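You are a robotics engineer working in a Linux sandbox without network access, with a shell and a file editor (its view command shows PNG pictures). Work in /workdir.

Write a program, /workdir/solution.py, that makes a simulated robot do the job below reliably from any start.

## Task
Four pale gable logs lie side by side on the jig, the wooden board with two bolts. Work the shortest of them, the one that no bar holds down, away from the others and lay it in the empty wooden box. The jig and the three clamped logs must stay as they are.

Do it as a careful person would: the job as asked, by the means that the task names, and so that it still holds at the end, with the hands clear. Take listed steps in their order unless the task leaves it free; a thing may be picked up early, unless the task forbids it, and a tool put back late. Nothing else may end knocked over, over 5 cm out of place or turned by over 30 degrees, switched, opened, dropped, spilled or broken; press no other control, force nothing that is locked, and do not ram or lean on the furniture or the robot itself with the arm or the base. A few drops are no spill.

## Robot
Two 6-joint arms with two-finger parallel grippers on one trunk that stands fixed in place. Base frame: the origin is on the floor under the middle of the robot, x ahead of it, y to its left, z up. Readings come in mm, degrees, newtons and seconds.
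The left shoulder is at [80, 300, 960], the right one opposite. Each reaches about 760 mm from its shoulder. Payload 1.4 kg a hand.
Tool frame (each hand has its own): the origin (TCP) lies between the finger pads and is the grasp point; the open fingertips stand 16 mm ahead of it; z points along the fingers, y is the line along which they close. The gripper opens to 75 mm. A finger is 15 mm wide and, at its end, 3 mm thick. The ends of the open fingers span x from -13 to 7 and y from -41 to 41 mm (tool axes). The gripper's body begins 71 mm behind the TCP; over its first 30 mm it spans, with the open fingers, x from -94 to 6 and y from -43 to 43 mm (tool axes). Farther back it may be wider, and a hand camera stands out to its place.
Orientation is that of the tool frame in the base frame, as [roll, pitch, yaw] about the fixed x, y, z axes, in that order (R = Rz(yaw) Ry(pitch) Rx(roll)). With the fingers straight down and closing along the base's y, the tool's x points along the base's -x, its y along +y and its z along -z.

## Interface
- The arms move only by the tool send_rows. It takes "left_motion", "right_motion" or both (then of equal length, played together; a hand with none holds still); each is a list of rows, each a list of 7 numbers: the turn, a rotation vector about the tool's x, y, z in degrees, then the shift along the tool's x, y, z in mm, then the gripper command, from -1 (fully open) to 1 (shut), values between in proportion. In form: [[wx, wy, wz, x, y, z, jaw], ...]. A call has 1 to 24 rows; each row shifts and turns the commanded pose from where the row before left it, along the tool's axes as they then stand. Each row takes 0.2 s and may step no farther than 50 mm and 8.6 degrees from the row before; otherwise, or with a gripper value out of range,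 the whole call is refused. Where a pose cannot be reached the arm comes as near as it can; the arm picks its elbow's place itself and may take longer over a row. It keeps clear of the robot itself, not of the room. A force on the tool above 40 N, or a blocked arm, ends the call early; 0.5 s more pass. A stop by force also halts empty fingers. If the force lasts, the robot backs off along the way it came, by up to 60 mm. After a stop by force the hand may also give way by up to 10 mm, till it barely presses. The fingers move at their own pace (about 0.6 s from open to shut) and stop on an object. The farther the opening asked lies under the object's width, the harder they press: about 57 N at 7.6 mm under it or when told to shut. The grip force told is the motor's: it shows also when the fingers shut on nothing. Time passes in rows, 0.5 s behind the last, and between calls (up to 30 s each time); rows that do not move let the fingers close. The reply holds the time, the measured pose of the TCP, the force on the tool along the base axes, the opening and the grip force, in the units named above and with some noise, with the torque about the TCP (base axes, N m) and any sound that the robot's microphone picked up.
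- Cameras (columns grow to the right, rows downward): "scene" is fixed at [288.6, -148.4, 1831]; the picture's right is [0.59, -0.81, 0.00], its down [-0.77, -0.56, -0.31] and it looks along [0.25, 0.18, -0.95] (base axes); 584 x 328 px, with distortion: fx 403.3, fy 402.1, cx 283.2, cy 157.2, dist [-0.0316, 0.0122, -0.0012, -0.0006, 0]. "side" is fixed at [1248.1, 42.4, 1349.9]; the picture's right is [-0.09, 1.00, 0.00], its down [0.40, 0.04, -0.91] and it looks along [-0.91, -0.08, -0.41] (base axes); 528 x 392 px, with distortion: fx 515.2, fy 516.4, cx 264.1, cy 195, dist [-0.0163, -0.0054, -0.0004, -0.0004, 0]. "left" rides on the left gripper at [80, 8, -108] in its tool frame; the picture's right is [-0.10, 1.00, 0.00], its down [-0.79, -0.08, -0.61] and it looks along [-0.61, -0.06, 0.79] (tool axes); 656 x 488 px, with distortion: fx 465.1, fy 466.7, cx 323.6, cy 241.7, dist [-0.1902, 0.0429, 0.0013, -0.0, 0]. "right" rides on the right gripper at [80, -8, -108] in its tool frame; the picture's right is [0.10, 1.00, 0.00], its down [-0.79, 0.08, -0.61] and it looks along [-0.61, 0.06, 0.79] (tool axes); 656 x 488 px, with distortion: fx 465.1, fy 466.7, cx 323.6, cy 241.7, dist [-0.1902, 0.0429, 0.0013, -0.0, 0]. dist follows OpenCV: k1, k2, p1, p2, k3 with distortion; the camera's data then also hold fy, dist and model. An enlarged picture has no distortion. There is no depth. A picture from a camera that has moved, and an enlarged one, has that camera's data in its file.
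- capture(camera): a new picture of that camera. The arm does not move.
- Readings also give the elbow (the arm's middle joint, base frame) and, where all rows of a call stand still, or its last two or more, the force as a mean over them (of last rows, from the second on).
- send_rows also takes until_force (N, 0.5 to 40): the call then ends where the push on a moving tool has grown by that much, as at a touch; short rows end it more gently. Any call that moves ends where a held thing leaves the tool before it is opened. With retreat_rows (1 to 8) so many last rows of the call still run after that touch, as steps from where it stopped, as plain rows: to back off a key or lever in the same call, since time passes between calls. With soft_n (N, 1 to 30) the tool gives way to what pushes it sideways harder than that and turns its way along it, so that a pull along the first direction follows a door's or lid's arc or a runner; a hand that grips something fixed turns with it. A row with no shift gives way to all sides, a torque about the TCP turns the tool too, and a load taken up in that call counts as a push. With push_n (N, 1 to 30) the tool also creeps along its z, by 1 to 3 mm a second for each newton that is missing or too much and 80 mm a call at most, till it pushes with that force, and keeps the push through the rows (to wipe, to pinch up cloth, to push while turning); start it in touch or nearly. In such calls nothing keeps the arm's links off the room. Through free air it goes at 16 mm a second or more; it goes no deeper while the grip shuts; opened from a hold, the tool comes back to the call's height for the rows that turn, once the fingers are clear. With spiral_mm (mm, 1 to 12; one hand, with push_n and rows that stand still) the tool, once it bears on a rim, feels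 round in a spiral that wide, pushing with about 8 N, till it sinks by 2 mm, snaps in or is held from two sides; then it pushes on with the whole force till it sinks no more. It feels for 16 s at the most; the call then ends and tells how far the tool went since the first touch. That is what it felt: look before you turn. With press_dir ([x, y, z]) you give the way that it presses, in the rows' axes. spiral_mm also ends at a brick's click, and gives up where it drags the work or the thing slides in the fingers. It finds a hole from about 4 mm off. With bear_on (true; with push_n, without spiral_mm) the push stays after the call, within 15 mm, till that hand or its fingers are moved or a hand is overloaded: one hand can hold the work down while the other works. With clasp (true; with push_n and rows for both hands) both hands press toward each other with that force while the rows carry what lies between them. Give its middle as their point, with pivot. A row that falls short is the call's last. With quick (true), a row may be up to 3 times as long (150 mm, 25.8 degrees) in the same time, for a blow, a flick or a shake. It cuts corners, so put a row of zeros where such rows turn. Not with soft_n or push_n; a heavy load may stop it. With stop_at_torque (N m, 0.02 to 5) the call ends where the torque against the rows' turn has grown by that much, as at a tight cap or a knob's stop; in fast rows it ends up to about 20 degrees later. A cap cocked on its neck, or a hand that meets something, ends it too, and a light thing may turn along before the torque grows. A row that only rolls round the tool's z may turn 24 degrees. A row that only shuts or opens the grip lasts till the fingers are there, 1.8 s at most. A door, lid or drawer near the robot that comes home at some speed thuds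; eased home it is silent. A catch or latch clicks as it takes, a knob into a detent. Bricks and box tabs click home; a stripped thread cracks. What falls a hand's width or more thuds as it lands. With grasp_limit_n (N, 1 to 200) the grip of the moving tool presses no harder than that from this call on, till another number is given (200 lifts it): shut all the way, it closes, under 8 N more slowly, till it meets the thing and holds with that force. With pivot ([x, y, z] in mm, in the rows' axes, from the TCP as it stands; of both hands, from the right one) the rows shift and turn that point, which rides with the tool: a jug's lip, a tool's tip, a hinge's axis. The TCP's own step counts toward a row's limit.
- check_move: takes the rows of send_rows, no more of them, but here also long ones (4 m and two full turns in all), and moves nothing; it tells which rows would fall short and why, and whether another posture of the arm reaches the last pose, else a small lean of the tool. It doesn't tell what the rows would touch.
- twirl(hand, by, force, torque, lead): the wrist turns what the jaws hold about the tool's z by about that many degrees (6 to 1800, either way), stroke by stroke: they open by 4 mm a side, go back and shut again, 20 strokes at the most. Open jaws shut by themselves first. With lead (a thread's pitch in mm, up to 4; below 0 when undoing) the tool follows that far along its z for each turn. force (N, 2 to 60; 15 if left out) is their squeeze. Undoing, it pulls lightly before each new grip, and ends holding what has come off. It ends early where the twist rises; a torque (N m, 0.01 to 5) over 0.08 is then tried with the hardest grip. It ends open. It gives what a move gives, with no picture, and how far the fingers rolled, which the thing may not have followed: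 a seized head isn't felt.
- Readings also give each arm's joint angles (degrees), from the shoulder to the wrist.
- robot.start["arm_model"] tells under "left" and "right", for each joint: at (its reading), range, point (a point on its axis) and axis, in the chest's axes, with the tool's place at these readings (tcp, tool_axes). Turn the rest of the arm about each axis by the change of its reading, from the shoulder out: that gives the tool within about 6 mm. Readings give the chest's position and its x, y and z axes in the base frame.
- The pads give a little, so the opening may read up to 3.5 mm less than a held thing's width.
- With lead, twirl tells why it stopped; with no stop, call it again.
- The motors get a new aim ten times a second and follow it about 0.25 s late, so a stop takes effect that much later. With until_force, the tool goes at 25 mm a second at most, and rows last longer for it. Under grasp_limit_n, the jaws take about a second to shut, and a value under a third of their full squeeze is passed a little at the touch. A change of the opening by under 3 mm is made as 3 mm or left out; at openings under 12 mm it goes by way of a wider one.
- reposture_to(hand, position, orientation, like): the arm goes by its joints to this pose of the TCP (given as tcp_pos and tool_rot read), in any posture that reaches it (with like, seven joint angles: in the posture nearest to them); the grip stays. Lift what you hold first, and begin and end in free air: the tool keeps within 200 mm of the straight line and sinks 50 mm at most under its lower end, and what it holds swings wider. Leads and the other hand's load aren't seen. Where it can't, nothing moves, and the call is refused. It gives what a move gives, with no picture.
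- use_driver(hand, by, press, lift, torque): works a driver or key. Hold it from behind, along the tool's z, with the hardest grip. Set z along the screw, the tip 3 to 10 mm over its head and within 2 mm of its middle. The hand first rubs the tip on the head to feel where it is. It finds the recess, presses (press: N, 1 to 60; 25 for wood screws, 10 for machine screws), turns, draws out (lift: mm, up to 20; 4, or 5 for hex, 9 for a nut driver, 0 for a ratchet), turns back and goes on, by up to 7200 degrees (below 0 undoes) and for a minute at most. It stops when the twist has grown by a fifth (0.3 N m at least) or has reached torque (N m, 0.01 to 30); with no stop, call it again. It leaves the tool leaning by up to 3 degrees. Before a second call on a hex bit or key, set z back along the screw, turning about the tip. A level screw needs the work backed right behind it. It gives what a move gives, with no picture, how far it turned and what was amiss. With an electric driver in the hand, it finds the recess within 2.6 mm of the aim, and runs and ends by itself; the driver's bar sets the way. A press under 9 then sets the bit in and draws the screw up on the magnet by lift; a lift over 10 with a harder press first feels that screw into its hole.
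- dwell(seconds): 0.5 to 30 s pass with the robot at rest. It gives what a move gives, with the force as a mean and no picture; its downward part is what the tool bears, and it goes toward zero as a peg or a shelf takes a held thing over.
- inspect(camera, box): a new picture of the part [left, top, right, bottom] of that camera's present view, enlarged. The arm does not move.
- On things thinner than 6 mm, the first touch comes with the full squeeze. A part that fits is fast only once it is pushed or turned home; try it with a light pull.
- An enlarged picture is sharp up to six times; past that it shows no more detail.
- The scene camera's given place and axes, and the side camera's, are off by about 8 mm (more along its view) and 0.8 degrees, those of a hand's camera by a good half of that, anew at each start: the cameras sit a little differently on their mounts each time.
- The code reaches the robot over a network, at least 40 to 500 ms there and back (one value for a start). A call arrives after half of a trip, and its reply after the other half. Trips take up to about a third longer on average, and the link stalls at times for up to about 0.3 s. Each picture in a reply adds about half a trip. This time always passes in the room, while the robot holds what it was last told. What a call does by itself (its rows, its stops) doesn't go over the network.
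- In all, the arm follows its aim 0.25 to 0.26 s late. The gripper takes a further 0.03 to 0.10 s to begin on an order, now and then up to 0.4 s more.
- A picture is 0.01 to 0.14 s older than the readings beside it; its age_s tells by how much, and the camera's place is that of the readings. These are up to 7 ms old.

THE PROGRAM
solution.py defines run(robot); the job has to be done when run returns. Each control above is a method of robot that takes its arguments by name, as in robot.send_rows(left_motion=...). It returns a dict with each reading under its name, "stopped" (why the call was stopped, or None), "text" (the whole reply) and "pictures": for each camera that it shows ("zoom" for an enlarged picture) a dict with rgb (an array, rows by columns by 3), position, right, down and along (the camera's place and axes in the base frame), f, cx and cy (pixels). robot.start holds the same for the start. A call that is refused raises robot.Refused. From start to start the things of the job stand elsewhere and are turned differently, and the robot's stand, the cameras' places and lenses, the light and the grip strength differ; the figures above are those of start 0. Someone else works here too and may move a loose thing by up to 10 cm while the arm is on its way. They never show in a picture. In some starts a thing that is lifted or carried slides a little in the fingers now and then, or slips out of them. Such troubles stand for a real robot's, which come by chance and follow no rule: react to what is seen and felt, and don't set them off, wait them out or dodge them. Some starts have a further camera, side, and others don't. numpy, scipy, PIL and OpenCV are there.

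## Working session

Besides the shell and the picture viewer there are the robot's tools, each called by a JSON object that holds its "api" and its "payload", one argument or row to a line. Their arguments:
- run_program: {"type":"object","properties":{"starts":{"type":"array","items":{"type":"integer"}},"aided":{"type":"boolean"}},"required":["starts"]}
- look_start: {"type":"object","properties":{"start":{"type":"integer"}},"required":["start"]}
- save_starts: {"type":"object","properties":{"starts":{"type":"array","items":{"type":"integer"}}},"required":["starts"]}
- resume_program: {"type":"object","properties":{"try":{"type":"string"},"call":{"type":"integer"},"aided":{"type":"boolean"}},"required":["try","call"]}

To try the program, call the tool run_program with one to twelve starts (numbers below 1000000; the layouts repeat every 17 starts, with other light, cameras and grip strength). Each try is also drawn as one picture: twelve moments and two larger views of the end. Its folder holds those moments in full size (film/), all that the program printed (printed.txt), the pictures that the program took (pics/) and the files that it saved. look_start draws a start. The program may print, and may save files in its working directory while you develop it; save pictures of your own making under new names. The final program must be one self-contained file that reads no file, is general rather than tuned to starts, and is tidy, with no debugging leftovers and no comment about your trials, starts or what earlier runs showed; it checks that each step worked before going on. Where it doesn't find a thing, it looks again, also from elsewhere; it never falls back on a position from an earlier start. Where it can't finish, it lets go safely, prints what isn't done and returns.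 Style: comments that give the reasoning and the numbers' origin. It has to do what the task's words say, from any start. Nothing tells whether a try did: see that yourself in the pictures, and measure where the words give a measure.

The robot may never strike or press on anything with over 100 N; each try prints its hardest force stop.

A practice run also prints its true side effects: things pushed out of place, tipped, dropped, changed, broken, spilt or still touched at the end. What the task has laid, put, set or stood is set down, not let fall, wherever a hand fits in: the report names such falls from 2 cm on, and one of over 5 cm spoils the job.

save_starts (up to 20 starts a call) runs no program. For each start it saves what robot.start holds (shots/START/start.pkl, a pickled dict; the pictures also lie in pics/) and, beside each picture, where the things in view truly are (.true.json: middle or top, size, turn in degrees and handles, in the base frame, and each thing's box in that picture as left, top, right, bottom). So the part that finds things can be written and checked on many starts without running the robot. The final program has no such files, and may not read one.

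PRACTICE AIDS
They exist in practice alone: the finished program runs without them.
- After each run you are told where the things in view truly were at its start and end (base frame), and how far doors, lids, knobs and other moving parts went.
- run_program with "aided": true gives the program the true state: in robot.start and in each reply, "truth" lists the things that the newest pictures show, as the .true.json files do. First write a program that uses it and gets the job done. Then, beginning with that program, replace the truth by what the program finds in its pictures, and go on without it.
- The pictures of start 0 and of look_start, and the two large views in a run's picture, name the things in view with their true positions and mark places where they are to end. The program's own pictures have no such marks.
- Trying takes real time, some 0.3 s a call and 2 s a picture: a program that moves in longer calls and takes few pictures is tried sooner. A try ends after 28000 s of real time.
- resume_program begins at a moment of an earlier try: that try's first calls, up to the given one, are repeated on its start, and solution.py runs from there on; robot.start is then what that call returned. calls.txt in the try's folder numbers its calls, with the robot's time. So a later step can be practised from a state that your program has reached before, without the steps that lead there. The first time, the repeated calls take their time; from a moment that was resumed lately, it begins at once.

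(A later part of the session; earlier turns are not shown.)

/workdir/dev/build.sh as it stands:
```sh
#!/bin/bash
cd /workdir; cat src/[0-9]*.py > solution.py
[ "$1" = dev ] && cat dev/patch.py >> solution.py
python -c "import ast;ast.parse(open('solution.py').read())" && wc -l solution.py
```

{"api": "run_program", "payload": {
  "starts": [4000,4001,4002,4003,4004,4005,4006,4007,4008,4009,4010,4011]
}}

```text
start 4000: the program ran to its end; ended at 350 s after 175 calls; force stops 0; side effects: none; picture: runs/059_start4000/film.png
truly, at the start (base frame, mm): shortest gable log middle [536.0, 171.0, 887.0], turned -60.0 degrees; kit box top [552.0, -136.0, 875.0], turned -66.0 degrees; short gable log middle [552.0, 181.0, 888.0], turned -60.0 degrees; long gable log middle [569.0, 191.0, 890.0], turned -60.0 degrees; longest gable log middle [586.0, 201.0, 891.0], turned -60.0 degrees; kit box middle [552.0, -136.0, 900.0], turned -66.0 degrees; small parts jig middle [617.0, 230.0, 905.0], turned -90.0 degrees; long hold-down bar middle [609.0, 197.0, 906.0], turned -33.0 degrees; left wing nut middle [611.0, 195.0, 921.0], turned -90.0 degrees; heel block middle [667.0, 161.0, 897.0], turned -120.0 degrees; heel block middle [615.0, 71.0, 893.0], turned -60.0 degrees; eraser middle [735.0, 390.0, 876.0], turned -102.0 degrees; sanding block middle [750.0, -370.0, 885.0], turned -82.0 degrees; pine offcut middle [741.0, -190.0, 877.0], turned -133.0 degrees; pine offcut middle [750.0, -145.0, 877.0], turned -9.0 degrees; pine offcut middle [744.0, -100.0, 877.0], turned -125.0 degrees
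truly, at the end (base frame, mm): shortest gable log middle [483.0, 212.0, 881.0], turned -50.0 degrees; kit box top [552.0, -136.0, 875.0], turned -66.0 degrees; short gable log middle [552.0, 181.0, 888.0], turned -60.0 degrees; long gable log middle [569.0, 191.0, 890.0], turned -60.0 degrees; longest gable log middle [586.0, 201.0, 891.0], turned -60.0 degrees; long hold-down bar middle [609.0, 198.0, 906.0], turned -33.0 degrees; left wing nut middle [611.0, 196.0, 921.0], turned -90.0 degrees; small parts jig middle [617.0, 230.0, 905.0], turned -90.0 degrees; kit box middle [552.0, -136.0, 900.0], turned -66.0 degrees; heel block middle [667.0, 161.0, 897.0], turned -120.0 degrees; heel block middle [614.0, 71.0, 893.0], turned -60.0 degrees; eraser middle [735.0, 390.0, 876.0], turned -102.0 degrees
truly, parts that move: left cupboard door turns from 0 (shut) to 110 (open) degrees: 0 at the start, 0 to 0 on the way, 0 at the end
Setback: the log is not where it was seen
Setback: no hand can bring the log to the box
Setback: the log is not where it was seen
Setback: no hand can bring the log to the box
Setback: the log is not where it was seen
Setback: no hand can bring the log to the box
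Setback: no hand can bring the log to the box
Setback: no hand can bring the log to the box
Not done: the shortest log was not seen lying in the box.

start 4001: the program ran to its end; ended at 236 s after 110 calls; force stops 0; side effects: none; picture: runs/059_start4001/film.png
truly, at the start (base frame, mm): shortest gable log middle [586.0, 121.0, 887.0], turned -60.0 degrees; kit box top [580.0, -299.0, 875.0], turned -170.0 degrees; short gable log middle [602.0, 131.0, 888.0], turned -60.0 degrees; long gable log middle [619.0, 141.0, 890.0], turned -60.0 degrees; kit box middle [580.0, -299.0, 900.0], turned -170.0 degrees; longest gable log middle [636.0, 151.0, 891.0], turned -60.0 degrees; small parts jig middle [667.0, 180.0, 905.0], turned -90.0 degrees; long hold-down bar middle [659.0, 147.0, 906.0], turned -33.0 degrees; left wing nut middle [661.0, 145.0, 921.0], turned -90.0 degrees; heel block middle [717.0, 111.0, 897.0], turned -120.0 degrees; heel block middle [665.0, 21.0, 893.0], turned -60.0 degrees; eraser middle [785.0, 340.0, 876.0], turned -102.0 degrees
truly, at the end (base frame, mm): shortest gable log middle [559.0, -302.0, 882.0], turned 9.0 degrees; kit box top [580.0, -299.0, 875.0], turned -170.0 degrees; kit box middle [580.0, -299.0, 900.0], turned -170.0 degrees; short gable log middle [603.0, 131.0, 888.0], turned -59.0 degrees; long gable log middle [619.0, 141.0, 890.0], turned -59.0 degrees; longest gable log middle [636.0, 151.0, 891.0], turned -60.0 degrees; small parts jig middle [667.0, 180.0, 905.0], turned -90.0 degrees; long hold-down bar middle [659.0, 147.0, 906.0], turned -33.0 degrees; left wing nut middle [661.0, 145.0, 921.0], turned -90.0 degrees
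The shortest log lies in the box.

start 4002: the program ran to its end; ended at 215 s after 109 calls; force stops 0; side effects: none; picture: runs/059_start4002/film.png
truly, at the start (base frame, mm): shortest gable log middle [586.0, 221.0, 887.0], turned -60.0 degrees; kit box top [628.0, -59.0, 875.0], turned -1.0 degrees; short gable log middle [602.0, 231.0, 888.0], turned -60.0 degrees; long gable log middle [619.0, 241.0, 890.0], turned -60.0 degrees; longest gable log middle [636.0, 251.0, 891.0], turned -60.0 degrees; long hold-down bar middle [659.0, 247.0, 906.0], turned -33.0 degrees; left wing nut middle [661.0, 245.0, 921.0], turned -90.0 degrees; small parts jig middle [667.0, 280.0, 905.0], turned -90.0 degrees; heel block middle [665.0, 121.0, 893.0], turned -60.0 degrees; heel block middle [717.0, 211.0, 897.0], turned -120.0 degrees; kit box middle [628.0, -59.0, 900.0], turned -1.0 degrees; sanding block middle [800.0, -320.0, 885.0], turned -82.0 degrees; eraser middle [785.0, 440.0, 876.0], turned -102.0 degrees; pine offcut middle [791.0, -140.0, 877.0], turned -133.0 degrees; pine offcut middle [800.0, -95.0, 877.0], turned -9.0 degrees
truly, at the end (base frame, mm): shortest gable log middle [607.0, -50.0, 882.0], turned 9.0 degrees; kit box top [628.0, -59.0, 875.0], turned -1.0 degrees; short gable log middle [603.0, 231.0, 888.0], turned -59.0 degrees; long gable log middle [619.0, 241.0, 890.0], turned -59.0 degrees; longest gable log middle [636.0, 251.0, 891.0], turned -60.0 degrees; long hold-down bar middle [659.0, 247.0, 906.0], turned -33.0 degrees; left wing nut middle [661.0, 245.0, 921.0], turned -90.0 degrees; small parts jig middle [667.0, 280.0, 905.0], turned -90.0 degrees
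The shortest log lies in the box.

start 4003: the program ran to its end; ended at 196 s after 111 calls; force stops 0; side effects: none; picture: runs/059_start4003/film.png
truly, at the start (base frame, mm): shortest gable log middle [586.0, 171.0, 887.0], turned -60.0 degrees; kit box top [602.0, -129.0, 875.0], turned -41.0 degrees; short gable log middle [602.0, 181.0, 888.0], turned -60.0 degrees; long gable log middle [619.0, 191.0, 890.0], turned -60.0 degrees; longest gable log middle [636.0, 201.0, 891.0], turned -60.0 degrees; kit box middle [602.0, -129.0, 900.0], turned -41.0 degrees; long hold-down bar middle [659.0, 197.0, 906.0], turned -33.0 degrees; small parts jig middle [667.0, 230.0, 905.0], turned -90.0 degrees; left wing nut middle [661.0, 195.0, 921.0], turned -90.0 degrees; heel block middle [717.0, 161.0, 897.0], turned -120.0 degrees; heel block middle [665.0, 71.0, 893.0], turned -60.0 degrees; eraser middle [785.0, 390.0, 876.0], turned -102.0 degrees; sanding block middle [800.0, -370.0, 885.0], turned -82.0 degrees; pine offcut middle [791.0, -190.0, 877.0], turned -133.0 degrees; pine offcut middle [800.0, -145.0, 877.0], turned -9.0 degrees
truly, at the end (base frame, mm): shortest gable log middle [588.0, -105.0, 882.0], turned -31.0 degrees; kit box top [602.0, -129.0, 875.0], turned -41.0 degrees; short gable log middle [603.0, 181.0, 888.0], turned -59.0 degrees; long gable log middle [619.0, 191.0, 890.0], turned -59.0 degrees; longest gable log middle [636.0, 201.0, 891.0], turned -60.0 degrees; long hold-down bar middle [659.0, 197.0, 906.0], turned -33.0 degrees; left wing nut middle [661.0, 195.0, 921.0], turned -90.0 degrees; kit box middle [602.0, -129.0, 900.0], turned -41.0 degrees; small parts jig middle [667.0, 230.0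, 905.0], turned -90.0 degrees
The shortest log lies in the box.

start 4004: the program ran to its end; ended at 221 s after 123 calls; force stops 0; side effects: none; picture: runs/059_start4004/film.png
truly, at the start (base frame, mm): shortest gable log middle [536.0, 121.0, 887.0], turned -60.0 degrees; kit box top [522.0, -278.0, 875.0], turned -100.0 degrees; kit box middle [522.0, -278.0, 900.0], turned -100.0 degrees; short gable log middle [552.0, 131.0, 888.0], turned -60.0 degrees; long gable log middle [569.0, 141.0, 890.0], turned -60.0 degrees; longest gable log middle [586.0, 151.0, 891.0], turned -60.0 degrees; small parts jig middle [617.0, 180.0, 905.0], turned -90.0 degrees; long hold-down bar middle [609.0, 147.0, 906.0], turned -33.0 degrees; left wing nut middle [611.0, 145.0, 921.0], turned -90.0 degrees; heel block middle [667.0, 111.0, 897.0], turned -120.0 degrees; eraser middle [735.0, 340.0, 876.0], turned -102.0 degrees; heel block middle [615.0, 21.0, 893.0], turned -60.0 degrees; pine offcut middle [741.0, -240.0, 877.0], turned -133.0 degrees
truly, at the end (base frame, mm): shortest gable log middle [518.0, -302.0, 882.0], turned 80.0 degrees; kit box top [522.0, -278.0, 875.0], turned -100.0 degrees; kit box middle [522.0, -278.0, 900.0], turned -100.0 degrees; short gable log middle [553.0, 131.0, 888.0], turned -60.0 degrees; long gable log middle [569.0, 141.0, 890.0], turned -60.0 degrees; longest gable log middle [586.0, 151.0, 891.0], turned -60.0 degrees; small parts jig middle [617.0, 180.0, 905.0], turned -90.0 degrees; long hold-down bar middle [609.0, 147.0, 906.0], turned -33.0 degrees; left wing nut middle [611.0, 145.0, 921.0], turned -90.0 degrees; eraser middle [735.0, 340.0, 876.0], turned -102.0 degrees; heel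 block middle [667.0, 111.0, 897.0], turned -120.0 degrees; sanding block middle [750.0, -420.0, 885.0], turned -82.0 degrees
Setback: the log is not where it was seen
The shortest log lies in the box.

start 4005: the program ran to its end; ended at 198 s after 106 calls; force stops 0; side effects: none; picture: runs/059_start4005/film.png
truly, at the start (base frame, mm): shortest gable log middle [586.0, 171.0, 887.0], turned -60.0 degrees; kit box top [641.0, -127.0, 875.0], turned 77.0 degrees; short gable log middle [602.0, 181.0, 888.0], turned -60.0 degrees; long gable log middle [619.0, 191.0, 890.0], turned -60.0 degrees; longest gable log middle [636.0, 201.0, 891.0], turned -60.0 degrees; long hold-down bar middle [659.0, 197.0, 906.0], turned -33.0 degrees; small parts jig middle [667.0, 230.0, 905.0], turned -90.0 degrees; left wing nut middle [661.0, 195.0, 921.0], turned -90.0 degrees; kit box middle [641.0, -127.0, 900.0], turned 77.0 degrees; heel block middle [717.0, 161.0, 897.0], turned -120.0 degrees; heel block middle [665.0, 71.0, 893.0], turned -60.0 degrees; eraser middle [785.0, 390.0, 876.0], turned -102.0 degrees; sanding block middle [800.0, -370.0, 885.0], turned -82.0 degrees; pine offcut middle [791.0, -190.0, 877.0], turned -133.0 degrees; pine offcut middle [800.0, -145.0, 877.0], turned -9.0 degrees; pine offcut middle [794.0, -100.0, 877.0], turned -125.0 degrees
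truly, at the end (base frame, mm): shortest gable log middle [634.0, -173.0, 882.0], turned -13.0 degrees; kit box top [641.0, -127.0, 875.0], turned 77.0 degrees; short gable log middle [603.0, 181.0, 888.0], turned -60.0 degrees; long gable log middle [619.0, 191.0, 890.0], turned -60.0 degrees; longest gable log middle [636.0, 201.0, 891.0], turned -60.0 degrees; long hold-down bar middle [659.0, 197.0, 906.0], turned -33.0 degrees; left wing nut middle [661.0, 195.0, 921.0], turned -90.0 degrees; small parts jig middle [667.0, 230.0, 905.0], turned -90.0 degrees; kit box middle [641.0, -127.0, 900.0], turned 77.0 degrees
The shortest log lies in the box.

start 4006: the program ran to its end; ended at 135 s after 72 calls; force stops 0; side effects: none; picture: runs/059_start4006/film.png
truly, at the start (base frame, mm): shortest gable log middle [536.0, 221.0, 887.0], turned -60.0 degrees; kit box top [545.0, -73.0, 875.0], turned 178.0 degrees; short gable log middle [552.0, 231.0, 888.0], turned -60.0 degrees; long gable log middle [569.0, 241.0, 890.0], turned -60.0 degrees; longest gable log middle [586.0, 251.0, 891.0], turned -60.0 degrees; long hold-down bar middle [609.0, 247.0, 906.0], turned -33.0 degrees; left wing nut middle [611.0, 245.0, 921.0], turned -90.0 degrees; small parts jig middle [617.0, 280.0, 905.0], turned -90.0 degrees; kit box middle [545.0, -73.0, 900.0], turned 178.0 degrees; heel block middle [615.0, 121.0, 893.0], turned -60.0 degrees; heel block middle [667.0, 211.0, 897.0], turned -120.0 degrees; sanding block middle [750.0, -320.0, 885.0], turned -82.0 degrees; eraser middle [735.0, 440.0, 876.0], turned -102.0 degrees; pine offcut middle [741.0, -140.0, 877.0], turned -133.0 degrees; pine offcut middle [750.0, -95.0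, 877.0], turned -9.0 degrees; safety glasses middle [761.0, -565.0, 892.0], turned -170.0 degrees
truly, at the end (base frame, mm): shortest gable log middle [510.0, -83.0, 882.0], turned -12.0 degrees; kit box top [545.0, -73.0, 875.0], turned 178.0 degrees; short gable log middle [553.0, 231.0, 888.0], turned -60.0 degrees; long gable log middle [569.0, 241.0, 890.0], turned -60.0 degrees; longest gable log middle [586.0, 251.0, 891.0], turned -60.0 degrees; left wing nut middle [611.0, 245.0, 921.0], turned -90.0 degrees; long hold-down bar middle [609.0, 247.0, 906.0], turned -33.0 degrees; small parts jig middle [617.0, 280.0, 905.0], turned -90.0 degrees; kit box middle [545.0, -73.0, 900.0], turned 178.0 degrees; heel block middle [667.0, 211.0, 897.0], turned -120.0 degrees; heel block middle [615.0, 121.0, 893.0], turned -60.0 degrees; eraser middle [735.0, 440.0, 876.0], turned -102.0 degrees
The shortest log lies in the box.

start 4007: the program ran to its end; ended at 214 s after 110 calls; force stops 0; side effects: none; picture: runs/059_start4007/film.png
truly, at the start (base frame, mm): shortest gable log middle [536.0, 171.0, 887.0], turned -60.0 degrees; kit box top [547.0, -150.0, 875.0], turned -92.0 degrees; short gable log middle [552.0, 181.0, 888.0], turned -60.0 degrees; long gable log middle [569.0, 191.0, 890.0], turned -60.0 degrees; longest gable log middle [586.0, 201.0, 891.0], turned -60.0 degrees; small parts jig middle [617.0, 230.0, 905.0], turned -90.0 degrees; long hold-down bar middle [609.0, 197.0, 906.0], turned -33.0 degrees; left wing nut middle [611.0, 195.0, 921.0], turned -90.0 degrees; kit box middle [547.0, -150.0, 900.0], turned -92.0 degrees; heel block middle [667.0, 161.0, 897.0], turned -120.0 degrees; heel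 block middle [615.0, 71.0, 893.0], turned -60.0 degrees; eraser middle [735.0, 390.0, 876.0], turned -102.0 degrees; sanding block middle [750.0, -370.0, 885.0], turned -82.0 degrees
truly, at the end (base frame, mm): shortest gable log middle [543.0, -173.0, 882.0], turned 88.0 degrees; kit box top [547.0, -150.0, 875.0], turned -92.0 degrees; kit box middle [547.0, -150.0, 900.0], turned -92.0 degrees; short gable log middle [552.0, 181.0, 888.0], turned -60.0 degrees; long gable log middle [569.0, 191.0, 890.0], turned -60.0 degrees; longest gable log middle [586.0, 201.0, 891.0], turned -60.0 degrees; left wing nut middle [611.0, 195.0, 921.0], turned -90.0 degrees; long hold-down bar middle [609.0, 197.0, 906.0], turned -33.0 degrees; small parts jig middle [617.0, 230.0, 905.0], turned -90.0 degrees; heel block middle [667.0, 161.0, 897.0], turned -120.0 degrees; heel block middle [615.0, 71.0, 893.0], turned -60.0 degrees; eraser middle [735.0, 390.0, 876.0], turned -102.0 degrees; sanding block middle [750.0, -370.0, 885.0], turned -82.0 degrees
The shortest log lies in the box.

start 4008: the program ran to its end; ended at 125 s after 74 calls; force stops 0; side effects: none; picture: runs/059_start4008/film.png
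truly, at the start (base frame, mm): shortest gable log middle [536.0, 171.0, 887.0], turned -60.0 degrees; kit box top [546.0, -120.0, 875.0], turned 106.0 degrees; short gable log middle [552.0, 181.0, 888.0], turned -60.0 degrees; long gable log middle [569.0, 191.0, 890.0], turned -60.0 degrees; longest gable log middle [586.0, 201.0, 891.0], turned -60.0 degrees; small parts jig middle [617.0, 230.0, 905.0], turned -90.0 degrees; kit box middle [546.0, -120.0, 900.0], turned 106.0 degrees; long hold-down bar middle [609.0, 197.0, 906.0], turned -33.0 degrees; left wing nut middle [611.0, 195.0, 921.0], turned -90.0 degrees; heel block middle [667.0, 161.0, 897.0], turned -120.0 degrees; heel block middle [615.0, 71.0, 893.0], turned -60.0 degrees; eraser middle [735.0, 390.0, 876.0], turned -102.0 degrees; pine offcut middle [741.0, -190.0, 877.0], turned -133.0 degrees; pine offcut middle [750.0, -145.0, 877.0], turned -9.0 degrees; pine offcut middle [744.0, -100.0, 877.0], turned -125.0 degrees; left cupboard door middle [510.0, -252.0, 461.0], turned to 0.0 degrees (shut 0.0, open 110.0)
truly, at the end (base frame, mm): shortest gable log middle [545.0, -85.0, 882.0], turned -53.0 degrees; kit box top [546.0, -120.0, 875.0], turned 106.0 degrees; short gable log middle [552.0, 181.0, 888.0], turned -60.0 degrees; long gable log middle [569.0, 191.0, 890.0], turned -60.0 degrees; longest gable log middle [586.0, 201.0, 891.0], turned -60.0 degrees; kit box middle [546.0, -120.0, 900.0], turned 106.0 degrees; long hold-down bar middle [609.0, 197.0, 906.0], turned -33.0 degrees; left wing nut middle [611.0, 195.0, 921.0], turned -90.0 degrees; small parts jig middle [617.0, 230.0, 905.0], turned -90.0 degrees; heel block middle [667.0, 161.0, 897.0], turned -120.0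 degrees; heel block middle [614.0, 71.0, 893.0], turned -60.0 degrees
truly, parts that move: left cupboard door turns from 0 (shut) to 110 (open) degrees: 0 at the start, 0 to 0 on the way, 0 at the end
The shortest log lies in the box.

start 4009: the program ran to its end; ended at 227 s after 112 calls; force stops 0; side effects: none; picture: runs/059_start4009/film.png
truly, at the start (base frame, mm): shortest gable log middle [586.0, 171.0, 887.0], turned -60.0 degrees; kit box top [675.0, -161.0, 875.0], turned 98.0 degrees; short gable log middle [602.0, 181.0, 888.0], turned -60.0 degrees; long gable log middle [619.0, 191.0, 890.0], turned -60.0 degrees; longest gable log middle [636.0, 201.0, 891.0], turned -60.0 degrees; long hold-down bar middle [659.0, 197.0, 906.0], turned -33.0 degrees; small parts jig middle [667.0, 230.0, 905.0], turned -90.0 degrees; left wing nut middle [661.0, 195.0, 921.0], turned -90.0 degrees; kit box middle [675.0, -161.0, 900.0], turned 98.0 degrees; heel block middle [717.0, 161.0, 897.0], turned -120.0 degrees; heel block middle [665.0, 71.0, 893.0], turned -60.0 degrees; eraser middle [785.0, 390.0, 876.0], turned -102.0 degrees; sanding block middle [800.0, -370.0, 885.0], turned -82.0 degrees; pine offcut middle [791.0, -190.0, 877.0], turned -133.0 degrees; pine offcut middle [800.0, -145.0, 877.0], turned -9.0 degrees; pine offcut middle [794.0, -100.0, 877.0], turned -125.0 degrees
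truly, at the end (base frame, mm): shortest gable log middle [689.0, -207.0, 882.0], turned 9.0 degrees; kit box top [675.0, -161.0, 875.0], turned 98.0 degrees; short gable log middle [603.0, 181.0, 888.0], turned -59.0 degrees; long gable log middle [619.0, 191.0, 890.0], turned -59.0 degrees; longest gable log middle [636.0, 201.0, 891.0], turned -60.0 degrees; long hold-down bar middle [659.0, 197.0, 906.0], turned -33.0 degrees; left wing nut middle [661.0, 195.0, 921.0], turned -90.0 degrees; small parts jig middle [667.0, 230.0, 905.0], turned -90.0 degrees; kit box middle [675.0, -161.0, 900.0], turned 98.0 degrees
The shortest log lies in the box.

start 4010: the program ran to its end; ended at 193 s after 105 calls; force stops 0; side effects: none; picture: runs/059_start4010/film.png
truly, at the start (base frame, mm): shortest gable log middle [586.0, 121.0, 887.0], turned -60.0 degrees; kit box top [585.0, -218.0, 875.0], turned -95.0 degrees; kit box middle [585.0, -218.0, 900.0], turned -95.0 degrees; short gable log middle [602.0, 131.0, 888.0], turned -60.0 degrees; long gable log middle [619.0, 141.0, 890.0], turned -60.0 degrees; longest gable log middle [636.0, 151.0, 891.0], turned -60.0 degrees; small parts jig middle [667.0, 180.0, 905.0], turned -90.0 degrees; long hold-down bar middle [659.0, 147.0, 906.0], turned -33.0 degrees; left wing nut middle [661.0, 145.0, 921.0], turned -90.0 degrees; heel block middle [717.0, 111.0, 897.0], turned -120.0 degrees; heel block middle [665.0, 21.0, 893.0], turned -60.0 degrees; eraser middle [785.0, 340.0, 876.0], turned -102.0 degrees; pine offcut middle [791.0, -240.0, 877.0], turned -133.0 degrees; pine offcut middle [800.0, -195.0, 877.0], turned -9.0 degrees; sanding block middle [800.0, -420.0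, 885.0], turned -82.0 degrees; pine offcut middle [794.0, -150.0, 877.0], turned -125.0 degrees
truly, at the end (base frame, mm): shortest gable log middle [592.0, -244.0, 882.0], turned 74.0 degrees; kit box top [585.0, -218.0, 875.0], turned -95.0 degrees; kit box middle [585.0, -218.0, 900.0], turned -95.0 degrees; short gable log middle [603.0, 131.0, 888.0], turned -59.0 degrees; long gable log middle [619.0, 141.0, 890.0], turned -59.0 degrees; longest gable log middle [636.0, 151.0, 891.0], turned -60.0 degrees; long hold-down bar middle [659.0, 147.0, 906.0], turned -33.0 degrees; left wing nut middle [661.0, 145.0, 921.0], turned -90.0 degrees; small parts jig middle [667.0, 180.0, 905.0], turned -90.0 degrees
The shortest log lies in the box.

start 4011: the program ran to its end; ended at 208 s after 124 calls; force stops 0; side effects: none; picture: runs/059_start4011/film.png
truly, at the start (base frame, mm): shortest gable log middle [536.0, 171.0, 887.0], turned -60.0 degrees; kit box top [541.0, -108.0, 875.0], turned -119.0 degrees; short gable log middle [552.0, 181.0, 888.0], turned -60.0 degrees; long gable log middle [569.0, 191.0, 890.0], turned -60.0 degrees; longest gable log middle [586.0, 201.0, 891.0], turned -60.0 degrees; small parts jig middle [617.0, 230.0, 905.0], turned -90.0 degrees; long hold-down bar middle [609.0, 197.0, 906.0], turned -33.0 degrees; kit box middle [541.0, -108.0, 900.0], turned -119.0 degrees; left wing nut middle [611.0, 195.0, 921.0], turned -90.0 degrees; heel block middle [667.0, 161.0, 897.0], turned -120.0 degrees; heel block middle [615.0, 71.0, 893.0], turned -60.0 degrees; eraser middle [735.0, 390.0, 876.0], turned -102.0 degrees; sanding block middle [750.0, -370.0, 885.0], turned -82.0 degrees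; pine offcut middle [741.0, -190.0, 877.0], turned -133.0 degrees; pine offcut middle [750.0, -145.0, 877.0], turned -9.0 degrees; pine offcut middle [744.0, -100.0, 877.0], turned -125.0 degrees
truly, at the end (base frame, mm): shortest gable log middle [531.0, -130.0, 882.0], turned 60.0 degrees; kit box top [541.0, -108.0, 875.0], turned -119.0 degrees; short gable log middle [553.0, 181.0, 888.0], turned -60.0 degrees; long gable log middle [569.0, 191.0, 890.0], turned -60.0 degrees; longest gable log middle [586.0, 201.0, 891.0], turned -60.0 degrees; long hold-down bar middle [609.0, 197.0, 906.0], turned -33.0 degrees; left wing nut middle [611.0, 195.0, 921.0], turned -90.0 degrees; small parts jig middle [617.0, 230.0, 905.0], turned -90.0 degrees; kit box middle [541.0, -108.0, 900.0], turned -119.0 degrees; heel block middle [667.0, 161.0, 897.0], turned -120.0 degrees; eraser middle [735.0, 390.0, 876.0], turned -102.0 degrees; heel block middle [615.0, 71.0, 893.0], turned -60.0 degrees; sanding block middle [750.0, -370.0, 885.0], turned -82.0 degrees
Setback: the log is not where it was seen
The shortest log lies in the box.
```

View /workdir/runs/059_start4000/film.png

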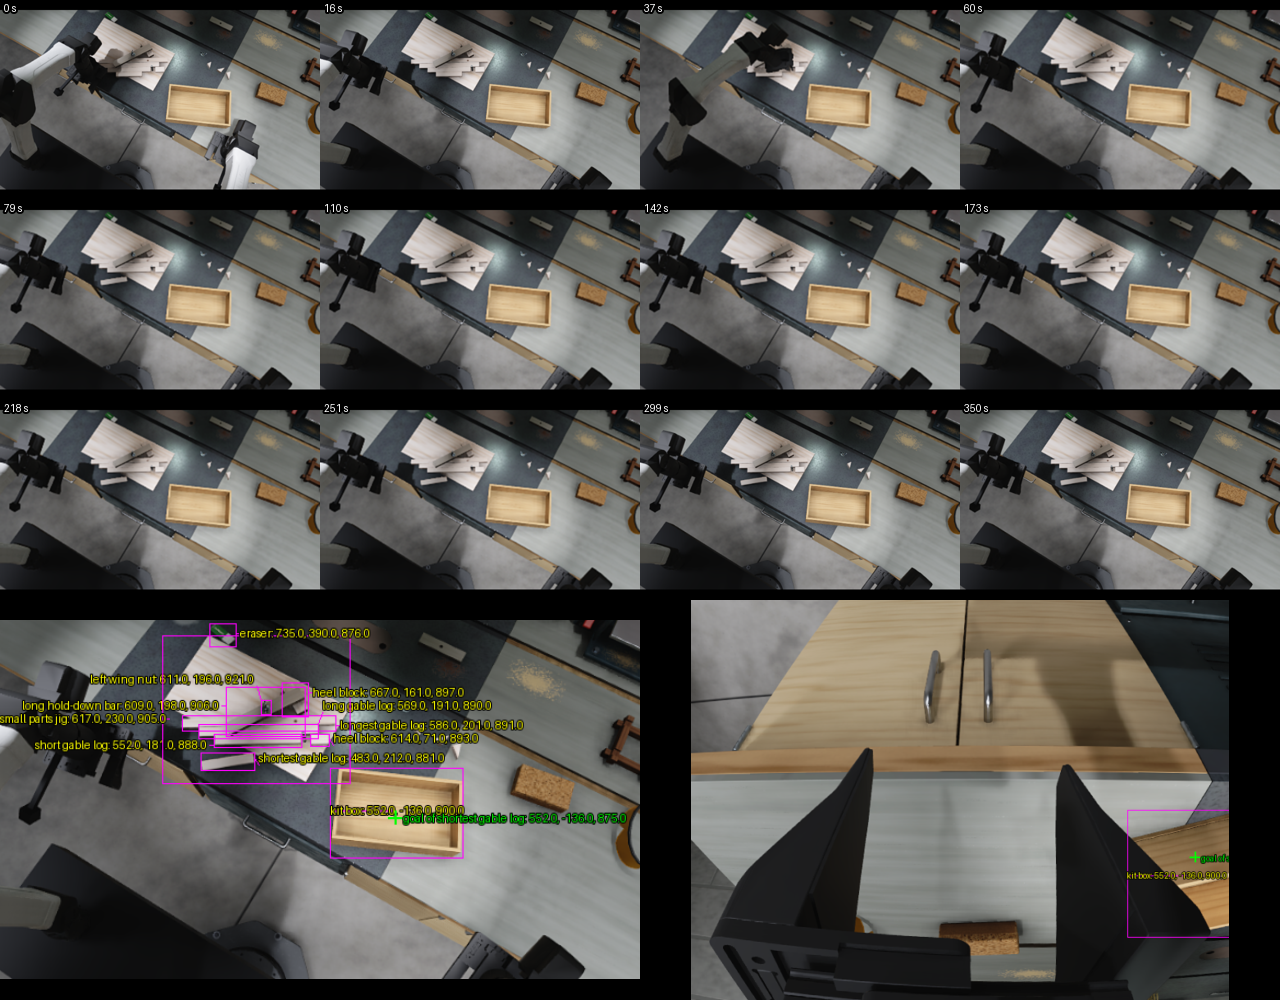

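```bash
cd /workdir; awk '{print $4}' runs/059_start4000/calls.txt | uniq -c | awk '{n+=$1; printf "%s:%d ", substr($2,1,4), n}'; echo; ls runs/059_start4000/pics | grep png | head -40 | tr '\n' ' '; dev/build.sh dev
```

```text
send:2 capt:3 send:5 capt:7 insp:8 capt:9 insp:10 capt:11 insp:13 send:16 dwel:17 capt:18 send:19 dwel:20 capt:21 send:22 dwel:23 capt:24 send:31 insp:34 capt:35 insp:40 capt:41 insp:46 send:49 dwel:50 capt:51 send:54 insp:57 capt:58 insp:63 capt:64 insp:72 capt:73 insp:78 capt:79 insp:84 send:87 dwel:88 capt:89 send:92 insp:95 capt:96 insp:101 capt:102 insp:110 capt:111 insp:116 capt:117 insp:122 send:125 dwel:126 capt:127 send:130 insp:133 capt:134 insp:139 capt:140 insp:148 capt:149 insp:154 capt:155 insp:163 capt:164 insp:169 capt:170 insp:175 
000_left.png 000_right.png 000_scene.png 000_side.png 004_left.png 008_right.png 009_scene.png 010_zoom.png 011_scene.png 012_zoom.png 013_scene.png 014_zoom.png 015_zoom.png 022_left.png 026_left.png 030_left.png 040_zoom.png 041_zoom.png 042_zoom.png 044_scene.png 045_zoom.png 046_zoom.png 048_zoom.png 049_zoom.png 050_zoom.png 051_side.png 053_zoom.png 054_zoom.png 055_zoom.png 057_zoom.png 058_zoom.png 065_left.png 070_zoom.png 071_zoom.png 072_zoom.png 073_scene.png 074_zoom.png 075_zoom.png 076_zoom.png 078_zoom.png 1439 solution.py
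```

{"api": "run_program", "payload": {
  "starts": [4000],
  "aided": true
}}

```text
start 4000: the program ran to its end; ended at 210 s after 103 calls; force stops 0; side effects: none; picture: runs/060_start4000/film.png
truly, at the start (base frame, mm): shortest gable log middle [536.0, 171.0, 887.0], turned -60.0 degrees; kit box top [552.0, -136.0, 875.0], turned -66.0 degrees; short gable log middle [552.0, 181.0, 888.0], turned -60.0 degrees; long gable log middle [569.0, 191.0, 890.0], turned -60.0 degrees; longest gable log middle [586.0, 201.0, 891.0], turned -60.0 degrees; kit box middle [552.0, -136.0, 900.0], turned -66.0 degrees; small parts jig middle [617.0, 230.0, 905.0], turned -90.0 degrees; long hold-down bar middle [609.0, 197.0, 906.0], turned -33.0 degrees; left wing nut middle [611.0, 195.0, 921.0], turned -90.0 degrees; heel block middle [667.0, 161.0, 897.0], turned -120.0 degrees; heel block middle [615.0, 71.0, 893.0], turned -60.0 degrees; eraser middle [735.0, 390.0, 876.0], turned -102.0 degrees; sanding block middle [750.0, -370.0, 885.0], turned -82.0 degrees; pine offcut middle [741.0, -190.0, 877.0], turned -133.0 degrees; pine offcut middle [750.0, -145.0, 877.0], turned -9.0 degrees; pine offcut middle [744.0, -100.0, 877.0], turned -125.0 degrees
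truly, at the end (base frame, mm): shortest gable log middle [546.0, -99.0, 882.0], turned -47.0 degrees; kit box top [552.0, -136.0, 875.0], turned -66.0 degrees; short gable log middle [551.0, 182.0, 888.0], turned -60.0 degrees; long gable log middle [568.0, 192.0, 890.0], turned -60.0 degrees; longest gable log middle [585.0, 202.0, 891.0], turned -60.0 degrees; left wing nut middle [610.0, 196.0, 921.0], turned -90.0 degrees; long hold-down bar middle [608.0, 198.0, 906.0], turned -33.0 degrees; small parts jig middle [616.0, 231.0, 905.0], turned -90.0 degrees; kit box middle [552.0, -136.0, 900.0], turned -66.0 degrees; heel block middle [666.0, 162.0, 897.0], turned -121.0 degrees; heel block middle [613.0, 71.0, 893.0], turned -60.0 degrees; eraser middle [735.0, 390.0, 876.0], turned -102.0 degrees
The shortest log lies in the box.
```

```bash
cd /workdir && ls && ls src dev && wc -l src/*.py && md5sum solution.py dev/solution_v9.py && cat dev/build.sh
```

```text
dev
pics
runs
shots
solution.py
src
start0
dev:
base.py
build.sh
cand.pkl
cases.pkl
cover.npy
errs.py
exp1.py
exp10.py
exp2.py
exp3.py
exp4.py
exp5.py
exp6.py
exp7.py
exp8.py
exp9.py
held.pkl
held2.pkl
kin.py
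m.png
m1.png
m2.png
mkheld.py
mkset.py
mont.py
mount.pkl
patch.py
pushes.py
solution_clean_24of24.py
solution_v1.py
solution_v7.py
solution_v9.py
src_v2
src_v3
src_v4
src_v5
src_v6
src_v7
src_v8
src_v9
sum.py
t1.py
t10.py
t11.py
t12.py
t13.py
t2.py
t20.py
t21.py
t22.py
t3.py
t30.py
t31.py
t32.py
t33.py
t34.py
t35.py
t36.py
t37.py
t38.py
t39.py
t4.py
t40.py
t41.py
t42.py
t43.py
t44.py
t45.py
t46.py
t47.py
t48.py
t49.py
t5.py
t50.py
t51.py
t6.py
t7.py
t8.py
t9.py
vt.py

src:
10_head.py
20_things.py
30_vision.py
35_hand.py
40_arm.py
50_bench.py
60_eyes.py
70_job.py
   91 src/10_head.py
  110 src/20_things.py
  233 src/30_vision.py
   51 src/35_hand.py
  169 src/40_arm.py
  209 src/50_bench.py
  217 src/60_eyes.py
  282 src/70_job.py
 1362 total
a32d1b0014d7fdd45e99f62050d58ed6  solution.py
e6f2e3cb8711203cbd0b733fa690f1c0  dev/solution_v9.py
#!/bin/bash
cd /workdir; cat src/[0-9]*.py > solution.py
[ "$1" = dev ] && cat dev/patch.py >> solution.py
python -c "import ast;ast.parse(open('solution.py').read())" && wc -l solution.py
```

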